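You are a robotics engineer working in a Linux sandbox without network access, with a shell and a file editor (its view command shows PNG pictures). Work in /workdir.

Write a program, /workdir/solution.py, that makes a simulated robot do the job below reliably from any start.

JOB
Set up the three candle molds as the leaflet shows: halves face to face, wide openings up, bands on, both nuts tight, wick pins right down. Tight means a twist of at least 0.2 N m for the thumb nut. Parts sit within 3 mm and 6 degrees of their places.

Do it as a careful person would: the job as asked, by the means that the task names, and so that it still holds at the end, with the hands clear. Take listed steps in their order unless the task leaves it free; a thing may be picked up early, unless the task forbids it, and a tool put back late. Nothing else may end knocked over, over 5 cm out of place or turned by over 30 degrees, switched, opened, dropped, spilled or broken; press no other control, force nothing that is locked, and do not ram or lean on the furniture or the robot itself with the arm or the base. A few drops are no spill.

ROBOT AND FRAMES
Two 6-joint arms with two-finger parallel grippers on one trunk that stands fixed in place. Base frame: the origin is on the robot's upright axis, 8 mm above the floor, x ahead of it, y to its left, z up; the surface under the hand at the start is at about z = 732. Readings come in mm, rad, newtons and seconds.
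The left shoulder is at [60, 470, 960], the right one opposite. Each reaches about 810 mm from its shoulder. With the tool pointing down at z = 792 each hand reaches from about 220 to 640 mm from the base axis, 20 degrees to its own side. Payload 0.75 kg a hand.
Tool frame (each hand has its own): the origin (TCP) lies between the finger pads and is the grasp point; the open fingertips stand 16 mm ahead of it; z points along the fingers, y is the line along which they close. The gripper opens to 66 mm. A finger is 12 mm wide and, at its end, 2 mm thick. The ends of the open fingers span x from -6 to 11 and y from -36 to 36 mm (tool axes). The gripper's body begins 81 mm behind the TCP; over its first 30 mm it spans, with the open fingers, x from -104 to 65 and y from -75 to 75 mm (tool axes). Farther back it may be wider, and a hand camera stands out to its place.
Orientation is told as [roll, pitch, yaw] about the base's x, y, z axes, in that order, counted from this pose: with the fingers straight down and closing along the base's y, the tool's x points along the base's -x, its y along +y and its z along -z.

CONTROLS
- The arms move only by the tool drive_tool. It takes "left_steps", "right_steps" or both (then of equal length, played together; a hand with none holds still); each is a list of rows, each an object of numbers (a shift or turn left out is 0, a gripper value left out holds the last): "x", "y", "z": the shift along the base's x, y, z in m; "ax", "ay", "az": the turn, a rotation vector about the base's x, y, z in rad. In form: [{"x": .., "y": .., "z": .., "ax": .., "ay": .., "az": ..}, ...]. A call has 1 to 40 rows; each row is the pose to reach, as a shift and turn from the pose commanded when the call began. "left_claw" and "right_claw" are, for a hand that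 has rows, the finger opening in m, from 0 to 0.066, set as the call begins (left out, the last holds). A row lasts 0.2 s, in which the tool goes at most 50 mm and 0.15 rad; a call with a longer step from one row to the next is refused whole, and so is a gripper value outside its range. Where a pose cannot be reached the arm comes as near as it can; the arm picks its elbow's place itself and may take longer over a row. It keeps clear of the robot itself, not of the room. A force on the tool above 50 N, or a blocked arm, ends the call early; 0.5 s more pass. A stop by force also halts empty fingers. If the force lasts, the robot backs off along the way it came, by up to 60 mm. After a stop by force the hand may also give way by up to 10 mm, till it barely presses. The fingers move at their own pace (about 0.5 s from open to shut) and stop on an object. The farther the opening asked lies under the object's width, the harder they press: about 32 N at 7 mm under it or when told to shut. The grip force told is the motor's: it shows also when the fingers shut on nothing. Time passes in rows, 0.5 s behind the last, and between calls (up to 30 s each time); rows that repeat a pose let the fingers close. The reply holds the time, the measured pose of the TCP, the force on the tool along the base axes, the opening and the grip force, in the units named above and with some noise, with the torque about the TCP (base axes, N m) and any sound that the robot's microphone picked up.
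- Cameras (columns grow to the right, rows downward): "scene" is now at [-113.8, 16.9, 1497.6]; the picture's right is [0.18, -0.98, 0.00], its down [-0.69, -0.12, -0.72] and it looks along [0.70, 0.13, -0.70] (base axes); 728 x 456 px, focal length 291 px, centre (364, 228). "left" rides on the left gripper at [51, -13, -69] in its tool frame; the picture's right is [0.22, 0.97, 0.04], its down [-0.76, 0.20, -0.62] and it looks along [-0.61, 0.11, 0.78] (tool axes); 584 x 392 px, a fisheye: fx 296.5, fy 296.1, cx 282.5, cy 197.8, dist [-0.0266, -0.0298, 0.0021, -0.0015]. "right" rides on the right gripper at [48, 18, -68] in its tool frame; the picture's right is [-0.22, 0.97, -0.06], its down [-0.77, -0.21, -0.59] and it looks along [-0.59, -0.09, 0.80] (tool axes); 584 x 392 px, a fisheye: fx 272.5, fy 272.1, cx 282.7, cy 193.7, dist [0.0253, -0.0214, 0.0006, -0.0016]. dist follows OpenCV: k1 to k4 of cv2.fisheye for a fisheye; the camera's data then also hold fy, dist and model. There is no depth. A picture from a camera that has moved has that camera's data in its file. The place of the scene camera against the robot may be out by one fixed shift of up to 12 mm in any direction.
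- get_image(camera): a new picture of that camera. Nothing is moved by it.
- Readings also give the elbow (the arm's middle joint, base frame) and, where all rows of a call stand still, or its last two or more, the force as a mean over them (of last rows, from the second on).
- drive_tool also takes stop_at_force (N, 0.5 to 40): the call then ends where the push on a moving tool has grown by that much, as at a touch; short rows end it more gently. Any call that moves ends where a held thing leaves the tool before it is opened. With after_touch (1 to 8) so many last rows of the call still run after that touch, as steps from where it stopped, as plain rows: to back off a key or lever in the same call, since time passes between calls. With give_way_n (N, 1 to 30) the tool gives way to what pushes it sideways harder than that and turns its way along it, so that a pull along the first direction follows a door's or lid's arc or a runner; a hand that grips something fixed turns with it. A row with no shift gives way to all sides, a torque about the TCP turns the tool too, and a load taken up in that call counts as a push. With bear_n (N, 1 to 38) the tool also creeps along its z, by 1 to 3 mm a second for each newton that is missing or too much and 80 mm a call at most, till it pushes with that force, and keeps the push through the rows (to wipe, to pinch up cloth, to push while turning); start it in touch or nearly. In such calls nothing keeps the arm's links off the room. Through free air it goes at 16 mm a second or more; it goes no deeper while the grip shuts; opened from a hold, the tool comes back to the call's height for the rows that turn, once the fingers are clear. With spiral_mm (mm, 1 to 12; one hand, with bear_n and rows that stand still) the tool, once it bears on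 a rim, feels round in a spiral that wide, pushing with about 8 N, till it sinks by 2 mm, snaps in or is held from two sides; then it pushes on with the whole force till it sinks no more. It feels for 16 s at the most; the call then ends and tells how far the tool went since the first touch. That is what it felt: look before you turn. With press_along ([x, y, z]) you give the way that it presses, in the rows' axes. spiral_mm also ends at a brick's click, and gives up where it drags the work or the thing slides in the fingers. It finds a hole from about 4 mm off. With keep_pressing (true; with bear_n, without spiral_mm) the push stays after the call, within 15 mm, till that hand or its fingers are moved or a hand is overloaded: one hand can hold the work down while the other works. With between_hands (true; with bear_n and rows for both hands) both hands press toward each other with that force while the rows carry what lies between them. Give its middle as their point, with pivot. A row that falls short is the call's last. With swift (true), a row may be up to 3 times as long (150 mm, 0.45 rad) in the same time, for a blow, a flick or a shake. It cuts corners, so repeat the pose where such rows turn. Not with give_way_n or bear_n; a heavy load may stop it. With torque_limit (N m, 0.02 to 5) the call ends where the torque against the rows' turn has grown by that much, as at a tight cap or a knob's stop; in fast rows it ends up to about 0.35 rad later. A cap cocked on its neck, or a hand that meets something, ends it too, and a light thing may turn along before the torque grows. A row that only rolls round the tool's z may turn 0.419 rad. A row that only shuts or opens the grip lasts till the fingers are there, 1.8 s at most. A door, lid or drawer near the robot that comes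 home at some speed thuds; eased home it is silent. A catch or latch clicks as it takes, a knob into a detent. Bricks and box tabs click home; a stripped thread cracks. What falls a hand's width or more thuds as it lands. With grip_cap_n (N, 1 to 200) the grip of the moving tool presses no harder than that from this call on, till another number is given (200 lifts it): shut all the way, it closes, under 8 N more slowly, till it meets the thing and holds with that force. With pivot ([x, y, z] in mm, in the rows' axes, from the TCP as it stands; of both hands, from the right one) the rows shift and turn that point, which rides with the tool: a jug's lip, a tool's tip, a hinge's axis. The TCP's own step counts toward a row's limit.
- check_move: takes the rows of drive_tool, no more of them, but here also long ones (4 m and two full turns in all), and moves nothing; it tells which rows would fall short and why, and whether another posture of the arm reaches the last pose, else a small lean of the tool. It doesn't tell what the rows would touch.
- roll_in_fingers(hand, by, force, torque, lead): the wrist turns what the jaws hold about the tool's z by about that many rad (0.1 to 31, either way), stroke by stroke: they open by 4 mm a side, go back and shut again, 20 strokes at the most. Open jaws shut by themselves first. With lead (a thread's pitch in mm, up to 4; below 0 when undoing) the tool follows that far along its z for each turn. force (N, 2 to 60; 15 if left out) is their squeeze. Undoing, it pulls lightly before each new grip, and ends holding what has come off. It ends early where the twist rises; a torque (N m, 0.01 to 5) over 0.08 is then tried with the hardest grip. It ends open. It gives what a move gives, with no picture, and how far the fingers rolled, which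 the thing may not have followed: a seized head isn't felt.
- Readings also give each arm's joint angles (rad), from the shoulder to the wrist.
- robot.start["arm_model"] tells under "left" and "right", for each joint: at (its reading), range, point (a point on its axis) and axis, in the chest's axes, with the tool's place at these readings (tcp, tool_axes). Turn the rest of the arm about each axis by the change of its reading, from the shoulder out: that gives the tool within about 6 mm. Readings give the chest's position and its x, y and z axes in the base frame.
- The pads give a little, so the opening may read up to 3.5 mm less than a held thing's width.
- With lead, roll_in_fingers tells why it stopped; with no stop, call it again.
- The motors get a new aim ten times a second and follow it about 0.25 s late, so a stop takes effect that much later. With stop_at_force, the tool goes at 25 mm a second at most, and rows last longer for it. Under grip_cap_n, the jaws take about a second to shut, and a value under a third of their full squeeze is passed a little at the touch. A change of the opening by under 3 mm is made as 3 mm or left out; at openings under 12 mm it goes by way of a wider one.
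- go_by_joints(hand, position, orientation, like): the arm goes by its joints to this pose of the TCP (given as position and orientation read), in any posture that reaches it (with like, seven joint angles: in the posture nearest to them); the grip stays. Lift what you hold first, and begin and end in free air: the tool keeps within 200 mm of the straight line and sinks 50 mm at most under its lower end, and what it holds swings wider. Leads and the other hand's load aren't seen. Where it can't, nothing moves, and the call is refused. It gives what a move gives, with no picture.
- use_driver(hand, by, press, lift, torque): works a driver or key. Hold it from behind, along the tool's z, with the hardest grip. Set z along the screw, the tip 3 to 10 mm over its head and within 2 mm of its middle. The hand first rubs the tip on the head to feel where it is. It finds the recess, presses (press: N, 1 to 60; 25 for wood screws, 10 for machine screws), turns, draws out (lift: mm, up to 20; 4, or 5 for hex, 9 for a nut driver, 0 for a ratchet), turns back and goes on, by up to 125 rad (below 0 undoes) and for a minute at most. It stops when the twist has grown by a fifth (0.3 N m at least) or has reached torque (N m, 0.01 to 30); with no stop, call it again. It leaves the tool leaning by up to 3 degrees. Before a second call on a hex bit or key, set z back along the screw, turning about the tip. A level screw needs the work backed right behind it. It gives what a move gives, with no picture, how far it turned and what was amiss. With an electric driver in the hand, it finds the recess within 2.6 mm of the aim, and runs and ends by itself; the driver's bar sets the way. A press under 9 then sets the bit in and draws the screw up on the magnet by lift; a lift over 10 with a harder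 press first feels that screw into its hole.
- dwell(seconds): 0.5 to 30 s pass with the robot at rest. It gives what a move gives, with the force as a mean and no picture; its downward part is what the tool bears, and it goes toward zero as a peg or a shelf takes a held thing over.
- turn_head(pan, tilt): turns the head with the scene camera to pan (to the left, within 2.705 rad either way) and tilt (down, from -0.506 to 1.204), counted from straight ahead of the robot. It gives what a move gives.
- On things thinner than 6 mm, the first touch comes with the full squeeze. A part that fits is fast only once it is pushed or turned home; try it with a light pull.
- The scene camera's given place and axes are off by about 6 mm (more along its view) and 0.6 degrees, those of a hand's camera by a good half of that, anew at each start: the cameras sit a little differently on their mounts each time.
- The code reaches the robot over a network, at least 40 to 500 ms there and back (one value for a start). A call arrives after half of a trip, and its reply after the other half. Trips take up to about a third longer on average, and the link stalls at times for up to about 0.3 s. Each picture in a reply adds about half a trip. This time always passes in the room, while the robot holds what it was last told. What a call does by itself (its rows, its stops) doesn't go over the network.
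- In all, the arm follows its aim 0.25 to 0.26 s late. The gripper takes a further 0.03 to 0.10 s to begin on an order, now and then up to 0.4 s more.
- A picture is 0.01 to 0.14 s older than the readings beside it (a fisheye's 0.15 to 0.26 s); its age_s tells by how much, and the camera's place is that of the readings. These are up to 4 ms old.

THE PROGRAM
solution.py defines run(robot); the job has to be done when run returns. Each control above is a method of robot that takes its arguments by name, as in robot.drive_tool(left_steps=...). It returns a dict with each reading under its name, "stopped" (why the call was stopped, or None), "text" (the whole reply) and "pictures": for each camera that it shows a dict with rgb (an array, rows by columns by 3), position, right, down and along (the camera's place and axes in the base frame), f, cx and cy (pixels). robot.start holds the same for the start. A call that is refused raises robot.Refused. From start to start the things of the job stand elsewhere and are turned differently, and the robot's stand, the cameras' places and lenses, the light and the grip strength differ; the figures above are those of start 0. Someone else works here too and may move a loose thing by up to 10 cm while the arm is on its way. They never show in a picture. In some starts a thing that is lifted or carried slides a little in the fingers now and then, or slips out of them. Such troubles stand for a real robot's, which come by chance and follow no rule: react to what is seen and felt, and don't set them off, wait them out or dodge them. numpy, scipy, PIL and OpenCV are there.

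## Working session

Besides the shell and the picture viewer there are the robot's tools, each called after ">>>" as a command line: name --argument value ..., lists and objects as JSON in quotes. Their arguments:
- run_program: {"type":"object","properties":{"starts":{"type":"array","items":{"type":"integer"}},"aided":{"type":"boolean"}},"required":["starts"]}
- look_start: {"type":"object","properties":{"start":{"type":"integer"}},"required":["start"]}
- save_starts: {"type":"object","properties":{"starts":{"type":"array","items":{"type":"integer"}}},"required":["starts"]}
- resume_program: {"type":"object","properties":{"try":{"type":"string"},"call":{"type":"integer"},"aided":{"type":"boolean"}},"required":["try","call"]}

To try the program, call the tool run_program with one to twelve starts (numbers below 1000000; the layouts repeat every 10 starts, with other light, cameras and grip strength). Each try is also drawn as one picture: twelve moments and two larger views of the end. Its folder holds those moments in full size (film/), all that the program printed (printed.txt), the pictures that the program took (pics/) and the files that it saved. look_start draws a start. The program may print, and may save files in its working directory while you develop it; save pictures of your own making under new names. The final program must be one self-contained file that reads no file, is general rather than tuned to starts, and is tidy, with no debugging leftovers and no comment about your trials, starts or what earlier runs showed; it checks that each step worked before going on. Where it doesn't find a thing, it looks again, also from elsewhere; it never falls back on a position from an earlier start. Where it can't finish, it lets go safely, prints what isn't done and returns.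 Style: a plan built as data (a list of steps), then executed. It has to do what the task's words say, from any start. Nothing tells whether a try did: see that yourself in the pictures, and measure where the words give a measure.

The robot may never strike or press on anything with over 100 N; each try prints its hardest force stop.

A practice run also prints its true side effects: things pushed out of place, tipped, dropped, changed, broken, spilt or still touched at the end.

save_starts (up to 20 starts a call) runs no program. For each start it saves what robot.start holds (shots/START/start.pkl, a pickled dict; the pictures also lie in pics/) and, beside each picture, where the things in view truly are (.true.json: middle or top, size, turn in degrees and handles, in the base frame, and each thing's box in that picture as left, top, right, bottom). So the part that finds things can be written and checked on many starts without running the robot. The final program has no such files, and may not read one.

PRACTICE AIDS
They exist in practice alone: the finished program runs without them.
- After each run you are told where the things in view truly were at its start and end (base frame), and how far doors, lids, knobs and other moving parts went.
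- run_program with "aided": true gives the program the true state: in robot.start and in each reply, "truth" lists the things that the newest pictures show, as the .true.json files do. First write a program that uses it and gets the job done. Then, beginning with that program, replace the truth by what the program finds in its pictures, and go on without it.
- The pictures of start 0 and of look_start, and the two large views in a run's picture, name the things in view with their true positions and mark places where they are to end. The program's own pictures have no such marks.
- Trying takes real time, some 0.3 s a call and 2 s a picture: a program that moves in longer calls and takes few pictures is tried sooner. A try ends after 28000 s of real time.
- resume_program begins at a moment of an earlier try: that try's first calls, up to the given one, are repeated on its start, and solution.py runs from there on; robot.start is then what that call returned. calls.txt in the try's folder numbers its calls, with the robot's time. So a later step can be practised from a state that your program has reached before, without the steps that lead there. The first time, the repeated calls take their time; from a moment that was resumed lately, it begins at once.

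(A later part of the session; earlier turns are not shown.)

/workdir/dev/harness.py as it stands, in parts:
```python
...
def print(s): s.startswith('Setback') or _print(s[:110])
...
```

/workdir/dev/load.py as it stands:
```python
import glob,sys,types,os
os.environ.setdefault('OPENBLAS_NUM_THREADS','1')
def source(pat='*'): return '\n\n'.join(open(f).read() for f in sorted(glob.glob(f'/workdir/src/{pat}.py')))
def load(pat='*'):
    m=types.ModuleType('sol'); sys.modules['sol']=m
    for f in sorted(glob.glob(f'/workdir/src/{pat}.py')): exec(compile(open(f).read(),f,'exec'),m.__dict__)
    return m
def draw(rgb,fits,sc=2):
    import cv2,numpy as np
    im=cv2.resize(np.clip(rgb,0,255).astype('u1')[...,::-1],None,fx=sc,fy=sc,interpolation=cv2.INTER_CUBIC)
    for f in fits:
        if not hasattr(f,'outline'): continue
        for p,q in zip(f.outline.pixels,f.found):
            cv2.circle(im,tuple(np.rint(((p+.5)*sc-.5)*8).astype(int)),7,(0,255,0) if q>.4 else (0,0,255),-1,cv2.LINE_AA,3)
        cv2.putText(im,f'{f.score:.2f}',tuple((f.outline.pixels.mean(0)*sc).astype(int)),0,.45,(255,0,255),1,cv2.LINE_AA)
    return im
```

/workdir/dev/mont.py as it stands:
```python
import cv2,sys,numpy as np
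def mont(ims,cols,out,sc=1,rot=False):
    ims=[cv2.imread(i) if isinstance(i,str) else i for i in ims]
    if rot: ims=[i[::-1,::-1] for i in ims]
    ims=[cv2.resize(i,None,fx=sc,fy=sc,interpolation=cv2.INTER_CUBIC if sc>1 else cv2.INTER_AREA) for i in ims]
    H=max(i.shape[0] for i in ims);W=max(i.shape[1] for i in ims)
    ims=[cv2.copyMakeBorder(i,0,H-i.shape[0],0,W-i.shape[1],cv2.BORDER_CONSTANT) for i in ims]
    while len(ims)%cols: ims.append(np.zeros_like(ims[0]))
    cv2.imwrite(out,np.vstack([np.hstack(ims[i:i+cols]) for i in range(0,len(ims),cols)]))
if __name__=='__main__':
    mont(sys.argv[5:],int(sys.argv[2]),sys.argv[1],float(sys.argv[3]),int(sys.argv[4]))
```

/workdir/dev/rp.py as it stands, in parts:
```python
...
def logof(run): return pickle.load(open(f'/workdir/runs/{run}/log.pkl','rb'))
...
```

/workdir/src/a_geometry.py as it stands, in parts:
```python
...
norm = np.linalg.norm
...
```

```bash
cd /workdir && awk '$1>=379 && $1<=392' runs/024_start27/trace.txt | cut -c1-200; python3 dev/mont.py v/a.png 2 0.75 0 runs/024_start27/o0381.jpg runs/024_start27/o0389.jpg runs/024_start23/o0436.jpg runs/024_start23/o0445.jpg; awk '$1>=48 && $1<=72' runs/024_start23/trace.txt | cut -c1-160|grep -v scale;  awk '$1>=70 && $1<=160' runs/024_start27/trace.txt | cut -c1-130|grep -v 'scale\|look'
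```

```text
379 932s   look right base:1.00/0 *band:0.92/0
379 932s   sits band [-0.2 1.5 0.3 -0.2 1.3 0.3] [-0.3 0.1 -0.2]
379 932s ===== 10 slide the right band on cpu 93
381 936s   look right pin:0.43/0 *band:0.70/0
381 936s   turns band 0.59 by 0 next 0.60
381 936s   lost band [533.4 -100.9 764.3]
381 936s   found band [535.1 -98.6 762.3] 0.70 up [0.0 0.0 1.0]
383 941s   look right pin:0.34/1 *band:0.72/0
383 941s   turns band 0.59 by 0 next 0.59
383 941s   lost band [534.2 -99.6 762.5]
383 941s   found band [535.2 -98.7 762.5] 0.72 up [0.0 0.0 1.0]
385 945s   look right pin:0.37/0 *band:0.71/0
385 945s   turns band 0.62 by 90 next 0.56
385 945s   lost band [534.7 -98.6 758.8]
387 950s   look right base:0.82/1
387 950s   found band [618.5 421.5 787.1] 0.91 up [-0.0 0.9 0.5]
389 959s   look left *band:0.89/8
389 959s   turns band 0.89 by 0 next 0.87
392 972s   direct 0 stopover 0 leaves [0.65, 0.65, 0.64]
392 972s SETBACK the band can't be reached
49 150s   lifting place 15.50 [0.0 0.0 0.0 0.0 0.0 0.0] []
49 150s   tilt 4.97 top 30
49 150s   stud grip left 0.59 ([0.69, -0.13, -0.71], 118.0)
49 150s   stud grip right 0.52 ([0.71, 0.05, -0.71], 118.0)
52 166s   look left *base:0.97/0
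53 166s   look right *base:0.97/0 pin:0.38/0
57 177s   carry [1.3 2.7 -3.2] [5.3 -0.1 11.2] -2.47 8.41
58 180s   carry [-0.7 0.5 -36.1] [-1.0 -2.8 -9.2] -14.47 1.82
59 182s TEXT stopped in row 5 (left hand): the arm was blocked; the commanded pose is now the measured one
62 190s SETBACK a move ended early: stopped in row 5 (left hand): the arm was blocked; the commanded pose is now the measured one
67 205s   look left *base:0.97/1
70 223s   look right *base:0.96/2
70 223s ===== 1 bring the base within reach cpu 35
72 232s   lifting place 15.50 [0.0 0.0 0.0 0.0 0.0 0.0] []
72 232s   tilt 5.02 top 30
72 232s   stud grip left 0.57 ([0.69, -0.14, -0.71], 118.0)
72 232s   stud grip right 0.52 ([0.58, 0.19, -0.79], 118.0)
77 193s   carry [0.9 1.3 -2.2] [-0.3 1.8 -0.6] 0.18 -1.91
78 194s   carry [-0.2 0.5 -1.7] [-1.7 1.1 0.3] -2.16 -0.19
89 232s   tilt 15.23 top 34.57
89 232s   stud grip left 0.61 ([0.78, 0.13, -0.62], 118.0)
89 232s   stud grip right 0.57 ([0.78, 0.13, -0.62], 118.0)
99 258s   carry [-1.4 -0.8 -4.6] [1.7 1.3 -13.9] 2.32 -8.43
100 259s   carry [-0.7 -3.1 -2.9] [0.2 -0.3 -13.4] -1.38 -20.43
101 261s   carry [-1.3 -2.1 -2.8] [-0.7 0.6 -13.7] -5.02 -32.43
104 267s SETBACK the base is too heavy this far out
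112 294s ===== 1 bring the base within reach cpu 47
114 300s   lifting place 15.72 [0.0 0.0 0.0 0.0 0.0 0.0] []
114 300s   tilt 15.22 top 34.50
114 300s   stud grip left 0.61 ([0.78, 0.14, -0.62], 118.0)
114 300s   stud grip right 0.58 ([0.78, 0.14, -0.62], 118.0)
125 329s   carry [-0.6 -2.0 -2.8] [1.2 1.4 -13.9] 0.65 -10.10
126 330s   carry [-0.8 -2.4 -2.3] [0.4 0.7 -13.7] -2.03 -22.10
127 331s   carry [-1.6 -2.3 -3.1] [0.0 0.7 -13.6] -4.43 -34.10
130 337s SETBACK the base is too heavy this far out
138 365s ===== 1 bring the base within reach cpu 51
140 372s   lifting place 15.76 [0.3 -10.0 0.0 -0.0 0.0 0.6] []
140 372s   stud grip left 0.45 ([0.61, 0.11, -0.79], 50.0)
140 372s   stud grip right 0.50 ([0.64, 0.3, -0.71], 50.0)
148 395s   carry [1.7 -0.9 0.5] [3.7 -1.1 -0.3] -0.55 -4.03
149 396s   carry [-0.5 -1.2 0.0] [1.6 -1.3 -0.8] -0.24 -6.46
160 432s   tilt 15.18 top 34.55
160 432s   stud grip left 0.59 ([0.77, 0.15, -0.62], 118.0)
160 432s   stud grip right 0.58 ([0.77, 0.15, -0.62], 118.0)
```

View /workdir/v/a.png

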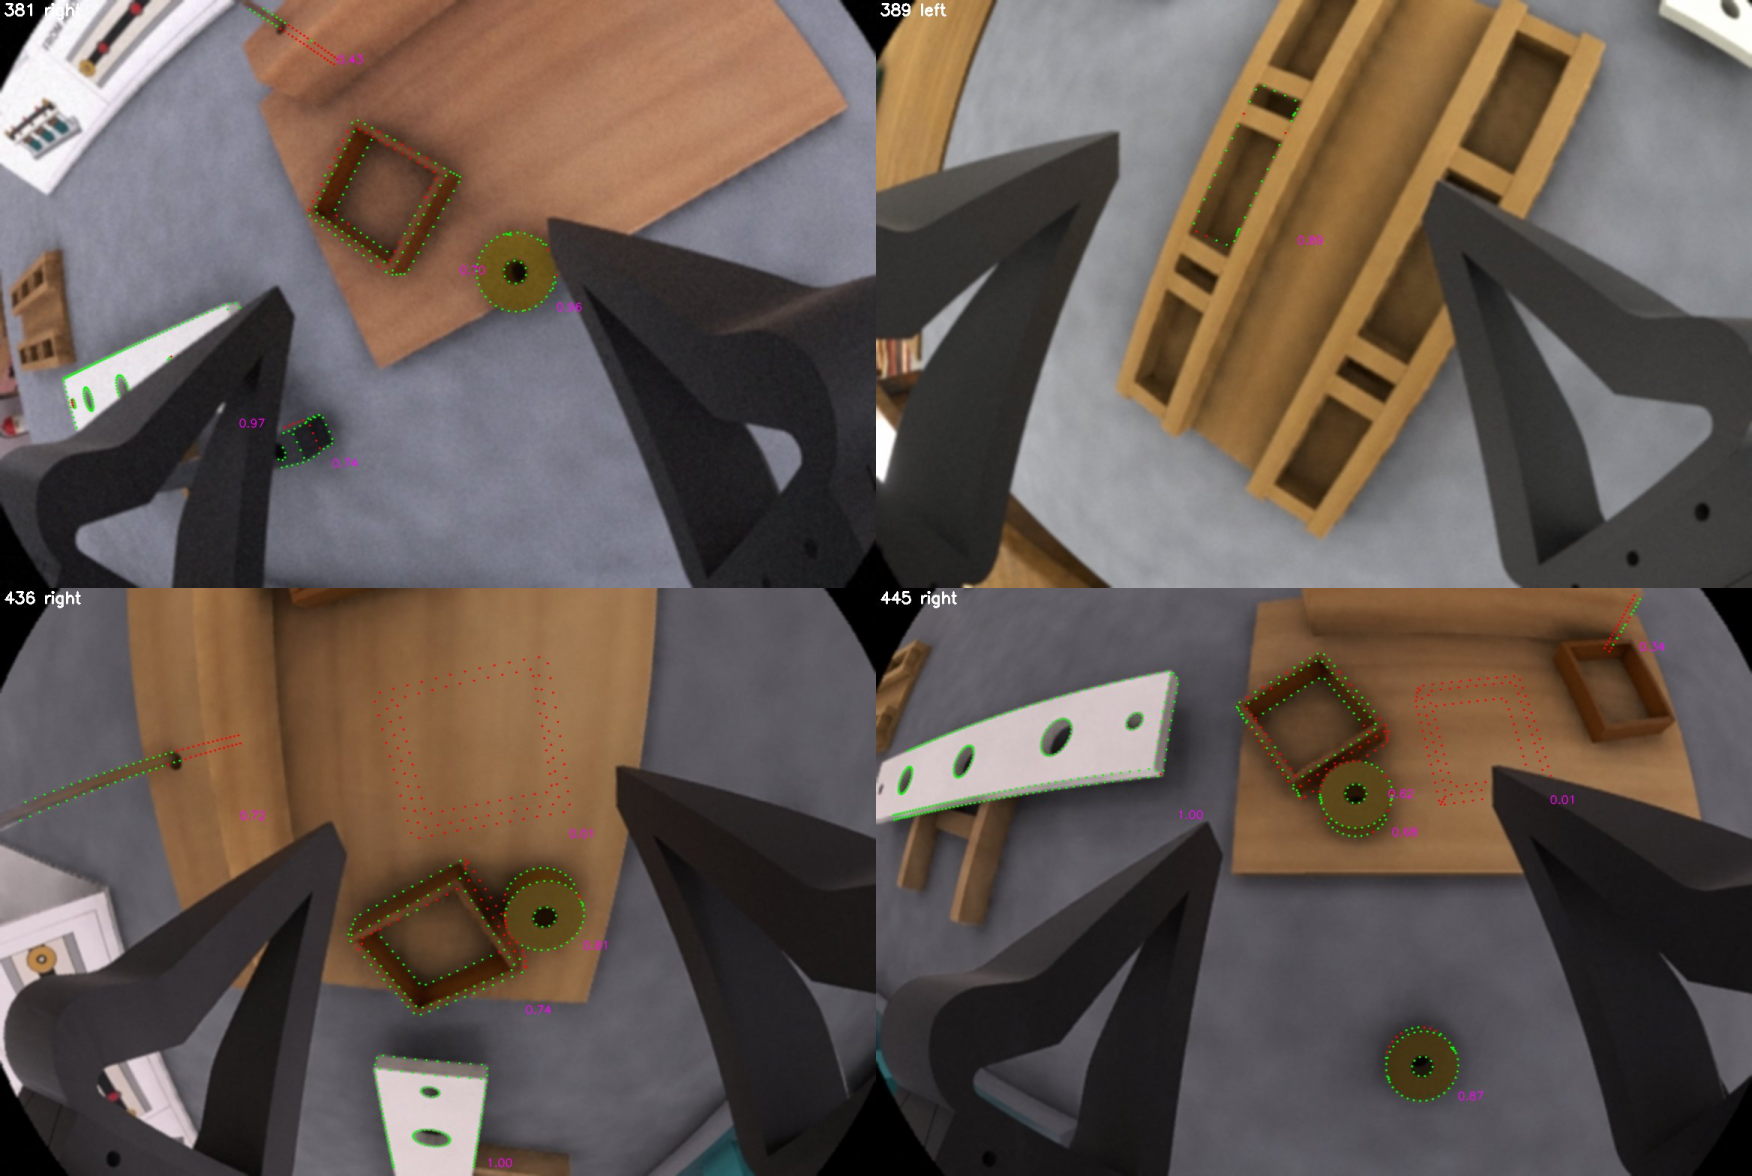

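```bash
cd /workdir && cat > /tmp/c.py <<'EOF'
import sys; sys.path.insert(0,'dev')
from rp import *
for run,rng in (('024_start23',[(56,60),(79,86)]),('024_start27',[(98,101),(169,174)])):
    L=logof(run)
    for a,b in rng:
        for name,k,r,n in L:
            if a<=n<=b and 'left_position' in r:
                print(n,len(k.get('left_steps',[])),*[f"{s[0]} {np.round(r[s+'_position']).astype(int)} reach {norm(np.array(r[s+'_position'][:2])-(60,y)):.0f} F{np.round(r[s+'_ft_force']).astype(int)} M{np.round(r[s+'_ft_torque'],1)} w{r[s+'_gripper_width']}" for s,y in (('left',470),('right',-470))])
        print()
EOF
python3 /tmp/c.py; for s in 21 23; do sed -n '/===== 17/,/===== 21/p' runs/024_start$s/trace.txt | awk '/turned/{printf "%s/%s ", $4,$8} /=====/{printf "\n%s: ", $4} / nut -?[0-9]/{printf "[h %s] ", $4}'; done
```

```text
56 4 l [550 165 863] reach 577 F[-3  2  2] M[0.1 0.1 0.1] w7.6 r [ 572 -128  860] reach 616 F[-3 -3  1] M[ 0. -0.  0.] w7.6
57 5 l [551 154 896] reach 584 F[ 1  0 -9] M[ 0.3 -0.1 -0.1] w7.6 r [ 578 -138  884] reach 615 F[ 4  3 -2] M[ 0.1  0.1 -0. ] w7.0
58 6 l [549 151 903] reach 584 F[  7  -6 -11] M[-0.4 -0.1  0. ] w7.8 r [ 572 -140  903] reach 609 F[ 1  0 -8] M[ 0.  -0.   0.1] w7.0
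59 5 l [548 152 902] reach 582 F[ 1  0 -4] M[-0.2  0.   0. ] w7.8 r [ 570 -138  903] reach 608 F[-2 -1 -4] M[ 0.2 -0.   0.1] w7.0
60 12 l [558 166 862] reach 584 F[-5  3 19] M[-0.1 -0.   0.1] w8.0 r [ 581 -127  880] reach 624 F[-8 -6 21] M[-0.1  0.  -0. ] w7.2

79 3 l [536 170 877] reach 563 F[ 2 -1 -2] M[-0.  -0.1 -0.1] w39.8 r [ 553 -132  894] reach 598 F[-3 -2  1] M[ 0.1  0.  -0. ] w40.0
80 3 l [536 171 879] reach 562 F[ 3 -1 -2] M[-0.  0.  0.] w39.8 r [ 553 -132  894] reach 598 F[-2 -2 -1] M[ 0.  0. -0.] w40.0
81 6 l [558 164 866] reach 585 F[-1  2  1] M[0.  0.  0.1] w39.8 r [ 553 -132  894] reach 598 F[-3 -2  0] M[0.1 0.  0. ] w40.0
82 2 l [558 164 864] reach 585 F[-1  0  0] M[ 0.  0. -0.] w39.8 r [ 553 -132  894] reach 598 F[-4 -2  0] M[0. 0. 0.] w40.0
83 2 l [558 165 864] reach 585 F[0 0 1] M[ 0.  -0.   0.1] w39.8 r [ 553 -132  894] reach 598 F[-3 -2  0] M[0. 0. 0.] w40.0
84 0 l [558 165 864] reach 585 F[0 0 1] M[0.  0.  0.1] w39.8 r [ 580 -127  863] reach 622 F[-3 -2  1] M[-0.1  0.  -0.1] w40.0
85 0 l [558 165 864] reach 585 F[0 0 0] M[0.  0.  0.1] w39.8 r [ 579 -126  862] reach 622 F[2 3 0] M[-0.   0.1  0. ] w40.0
86 4 l [559 166 864] reach 585 F[-1  0  2] M[0.1 0.1 0.1] w7.6 r [ 579 -127  861] reach 622 F[1 1 0] M[-0.   0.  -0.1] w7.6

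98 4 l [586 286 880] reach 557 F[-4  2  1] M[-0.2  0.1 -0.2] w8.0 r [560 -10 874] reach 679 F[-2 -2  1] M[-0.1  0.  -0. ] w8.0
99 11 l [579 242 962] reach 567 F[ -2   1 -11] M[ 0.2  0.  -0.1] w8.2 r [561 -44 872] reach 657 F[ 6  8 -8] M[ 0.3  0.  -0.1] w8.3
100 3 l [580 240 964] reach 569 F[  3  -3 -10] M[0.2 0.1 0. ] w8.2 r [560 -46 873] reach 655 F[ 7  8 -8] M[ 0.3 -0.1 -0.1] w8.3
101 3 l [579 241 964] reach 568 F[  2  -4 -10] M[ 0.2  0.1 -0.1] w8.3 r [559 -45 872] reach 655 F[ 6  9 -8] M[ 0.3 -0.  -0. ] w8.3

169 0 l [572 283 879] reach 545 F[-2  1  1] M[ 0.  -0.   0.1] w40.0 r [555 -14 874] reach 673 F[-3 -4  1] M[ 0.1 -0.1  0.1] w40.0
170 0 l [572 283 879] reach 545 F[-2  2  2] M[ 0.  -0.   0.1] w40.0 r [556 -13 874] reach 674 F[2 2 1] M[-0.  0. -0.] w40.0
171 4 l [573 282 880] reach 547 F[-3  2  1] M[-0.2  0.1 -0.1] w8.0 r [556 -14 874] reach 674 F[1 1 0] M[-0.1  0.  -0. ] w8.2
172 11 l [569 239 966] reach 559 F[-2  1 -6] M[-0.3  0.1 -0.2] w8.2 r [560 -51 887] reach 652 F[ 3  3 -7] M[-0.1  0.1 -0.1] w8.2
173 6 l [ 569  239 1010] reach 559 F[ 2 -2 -8] M[-0.1  0.1 -0. ] w8.0 r [554 -50 930] reach 648 F[ 1  1 -8] M[-0.1  0.  -0. ] w8.0
174 10 l [493 221 995] reach 499 F[ 2 -2 -6] M[-0.2  0.1 -0. ] w8.0 r [482 -72 934] reach 580 F[ 3  3 -7] M[-0.1  0.   0.1] w8.2


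17: [h 0.47] 0.026/0.03 0.255/0.04 0.246/0.06 0.251/0.06 0.255/0.00 0.255/0.02 0.246/0.07 0.255/0.02 0.247/0.05 0.255/0.03 0.247/0.06 0.250/0.05 0.250/0.03 0.247/0.05 0.251/0.00 0.240/0.04 0.248/0.07 0.247/0.12 0.240/0.18 0.034/0.13 0.030/0.17 0.032/0.16 0.029/0.15 0.028/0.17 0.022/0.21 0.037/0.19 -1.170/-0.01 [h 0.29] 
18: [h 0.36] 0.039/0.05 0.248/0.06 0.242/0.06 0.248/0.07 0.241/0.16 0.134/0.31 0.030/0.30 0.033/0.33 0.025/0.34 0.033/0.34 0.042/0.24 0.070/0.19 0.123/0.17 0.110/0.45 0.023/0.54 [h -0.04] 
19: [h 0.35] 0.021/0.10 0.243/0.14 0.160/0.20 0.109/0.22 0.084/0.24 0.068/0.25 0.056/0.33 0.026/0.33 0.028/0.33 0.037/0.27 0.033/0.35 0.030/0.31 0.028/0.36 0.024/0.42 [h 0.15] 
20: [h 0.01] 0.014/0.22 0.068/0.36 0.023/0.46 0.019/0.48 [h -0.23] 
21: 
17: [h 0.06] 0.036/0.05 0.253/0.10 0.248/0.01 0.251/-0.01 0.252/0.06 0.246/0.07 0.247/0.10 0.245/0.15 0.028/0.11 0.021/0.15 0.035/0.11 0.033/0.14 0.025/0.20 0.032/0.18 0.025/0.19 -1.161/-0.04 [h 0.08] 
18: [h 0.09] 0.027/0.05 0.256/0.02 0.242/0.09 0.246/0.14 0.162/0.19 0.112/0.22 0.087/0.29 0.020/0.34 0.024/0.34 0.031/0.35 0.027/0.36 0.026/0.42 [h 0.03] 
19: [h 0.01] 0.035/0.07 0.236/0.14 0.161/0.19 0.119/0.26 0.047/0.26 0.047/0.28 0.028/0.26 0.050/0.28 0.029/0.31 0.030/0.36 0.026/0.34 0.027/0.37 [h -0.60] 
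20: [h -0.20] 0.002/0.26 0.045/0.36 0.035/0.31 0.027/0.30 0.032/0.31 0.027/0.28 0.045/0.26 0.049/0.15 0.171/0.12 0.138/0.62 0.021/0.60 [h -0.50] 
21: 
```

```bash
cd /workdir && T=runs/024_start23/trace.txt; awk '$1>=131 && $1<=160' $T | cut -c1-130; echo; awk '$1>=474 && $1<=497' $T | cut -c1-130; echo; grep SETBACK $T | tail -4; python3 dev/mont.py v/a.png 3 0.55 0 runs/024_start23/o014[0-3].jpg runs/024_start23/o048[24].jpg
```

```text
132 404s   look left base:0.93/2 *half:0.97/0
132 404s   sits half [0.1 0.7 0.2 0.1 0.5 -0.0] [0.3 0.3 -0.2]
132 404s ===== 3 stand the middle rear half in the base cpu 45
134 414s   look left *half:0.94/1
134 414s   turns half 0.94 by 0 next 0.78
134 414s pick half [572.6 497.1 781.6] left rating 1.00 lean 25.00 width 42.86 camera below
136 422s   look left *half:1.00/0
139 430s   width 41.60 of 42.86
140 432s ===== holding cpu 49
141 432s   look left *half:0.46/1
142 432s   look left *half:0.48/0
143 432s   look left *half:0.47/0
143 432s SETBACK the half isn't in the fingers as it should be
144 432s   look left *half:0.47/0
145 432s   look left *half:0.49/0
146 432s   look left *half:0.48/0
149 442s   look left *half:0.99/0
149 442s put down half [311.8 473.5 738.1]
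151 452s   look left *half:0.95/0
153 456s   rests at -1.32 up 1.00
158 468s   look left *base:0.98/0

475 1341s   look right pin:0.24/1 pin:0.24/4 *band:0.62/1
478 1348s   width 45.60 of 46.63
479 1350s ===== holding cpu 143
480 1350s   look right pin:0.31/6 pin:0.35/0 *band:0.85/0 pin:0.14/7
482 1357s   look right base:0.86/2 *band:0.49/3
483 1357s   look right base:0.86/2 half:0.51/1 *band:0.16/3
484 1357s   look right base:0.87/1 half:0.50/1 *band:0.15/2
484 1357s SETBACK the band isn't in the fingers as it should be
486 1362s   look right base:0.88/1 half:0.49/1 *band:0.16/1
487 1362s   look right base:0.85/1 half:0.52/1 *band:0.16/1
488 1362s   look right base:0.88/1 half:0.53/1 *band:0.15/1
491 1370s   look right *band:0.91/0
491 1370s put down band [384.0 -440.0 737.0]
493 1380s   look right *band:0.91/0
495 1385s   rests at -0.14 up 1.00

738 2054s SETBACK the nut doesn't sit right
774 2162s SETBACK the nut doesn't sit right
809 2268s SETBACK the nut doesn't sit right
912 2598s SETBACK the nut doesn't sit right
```

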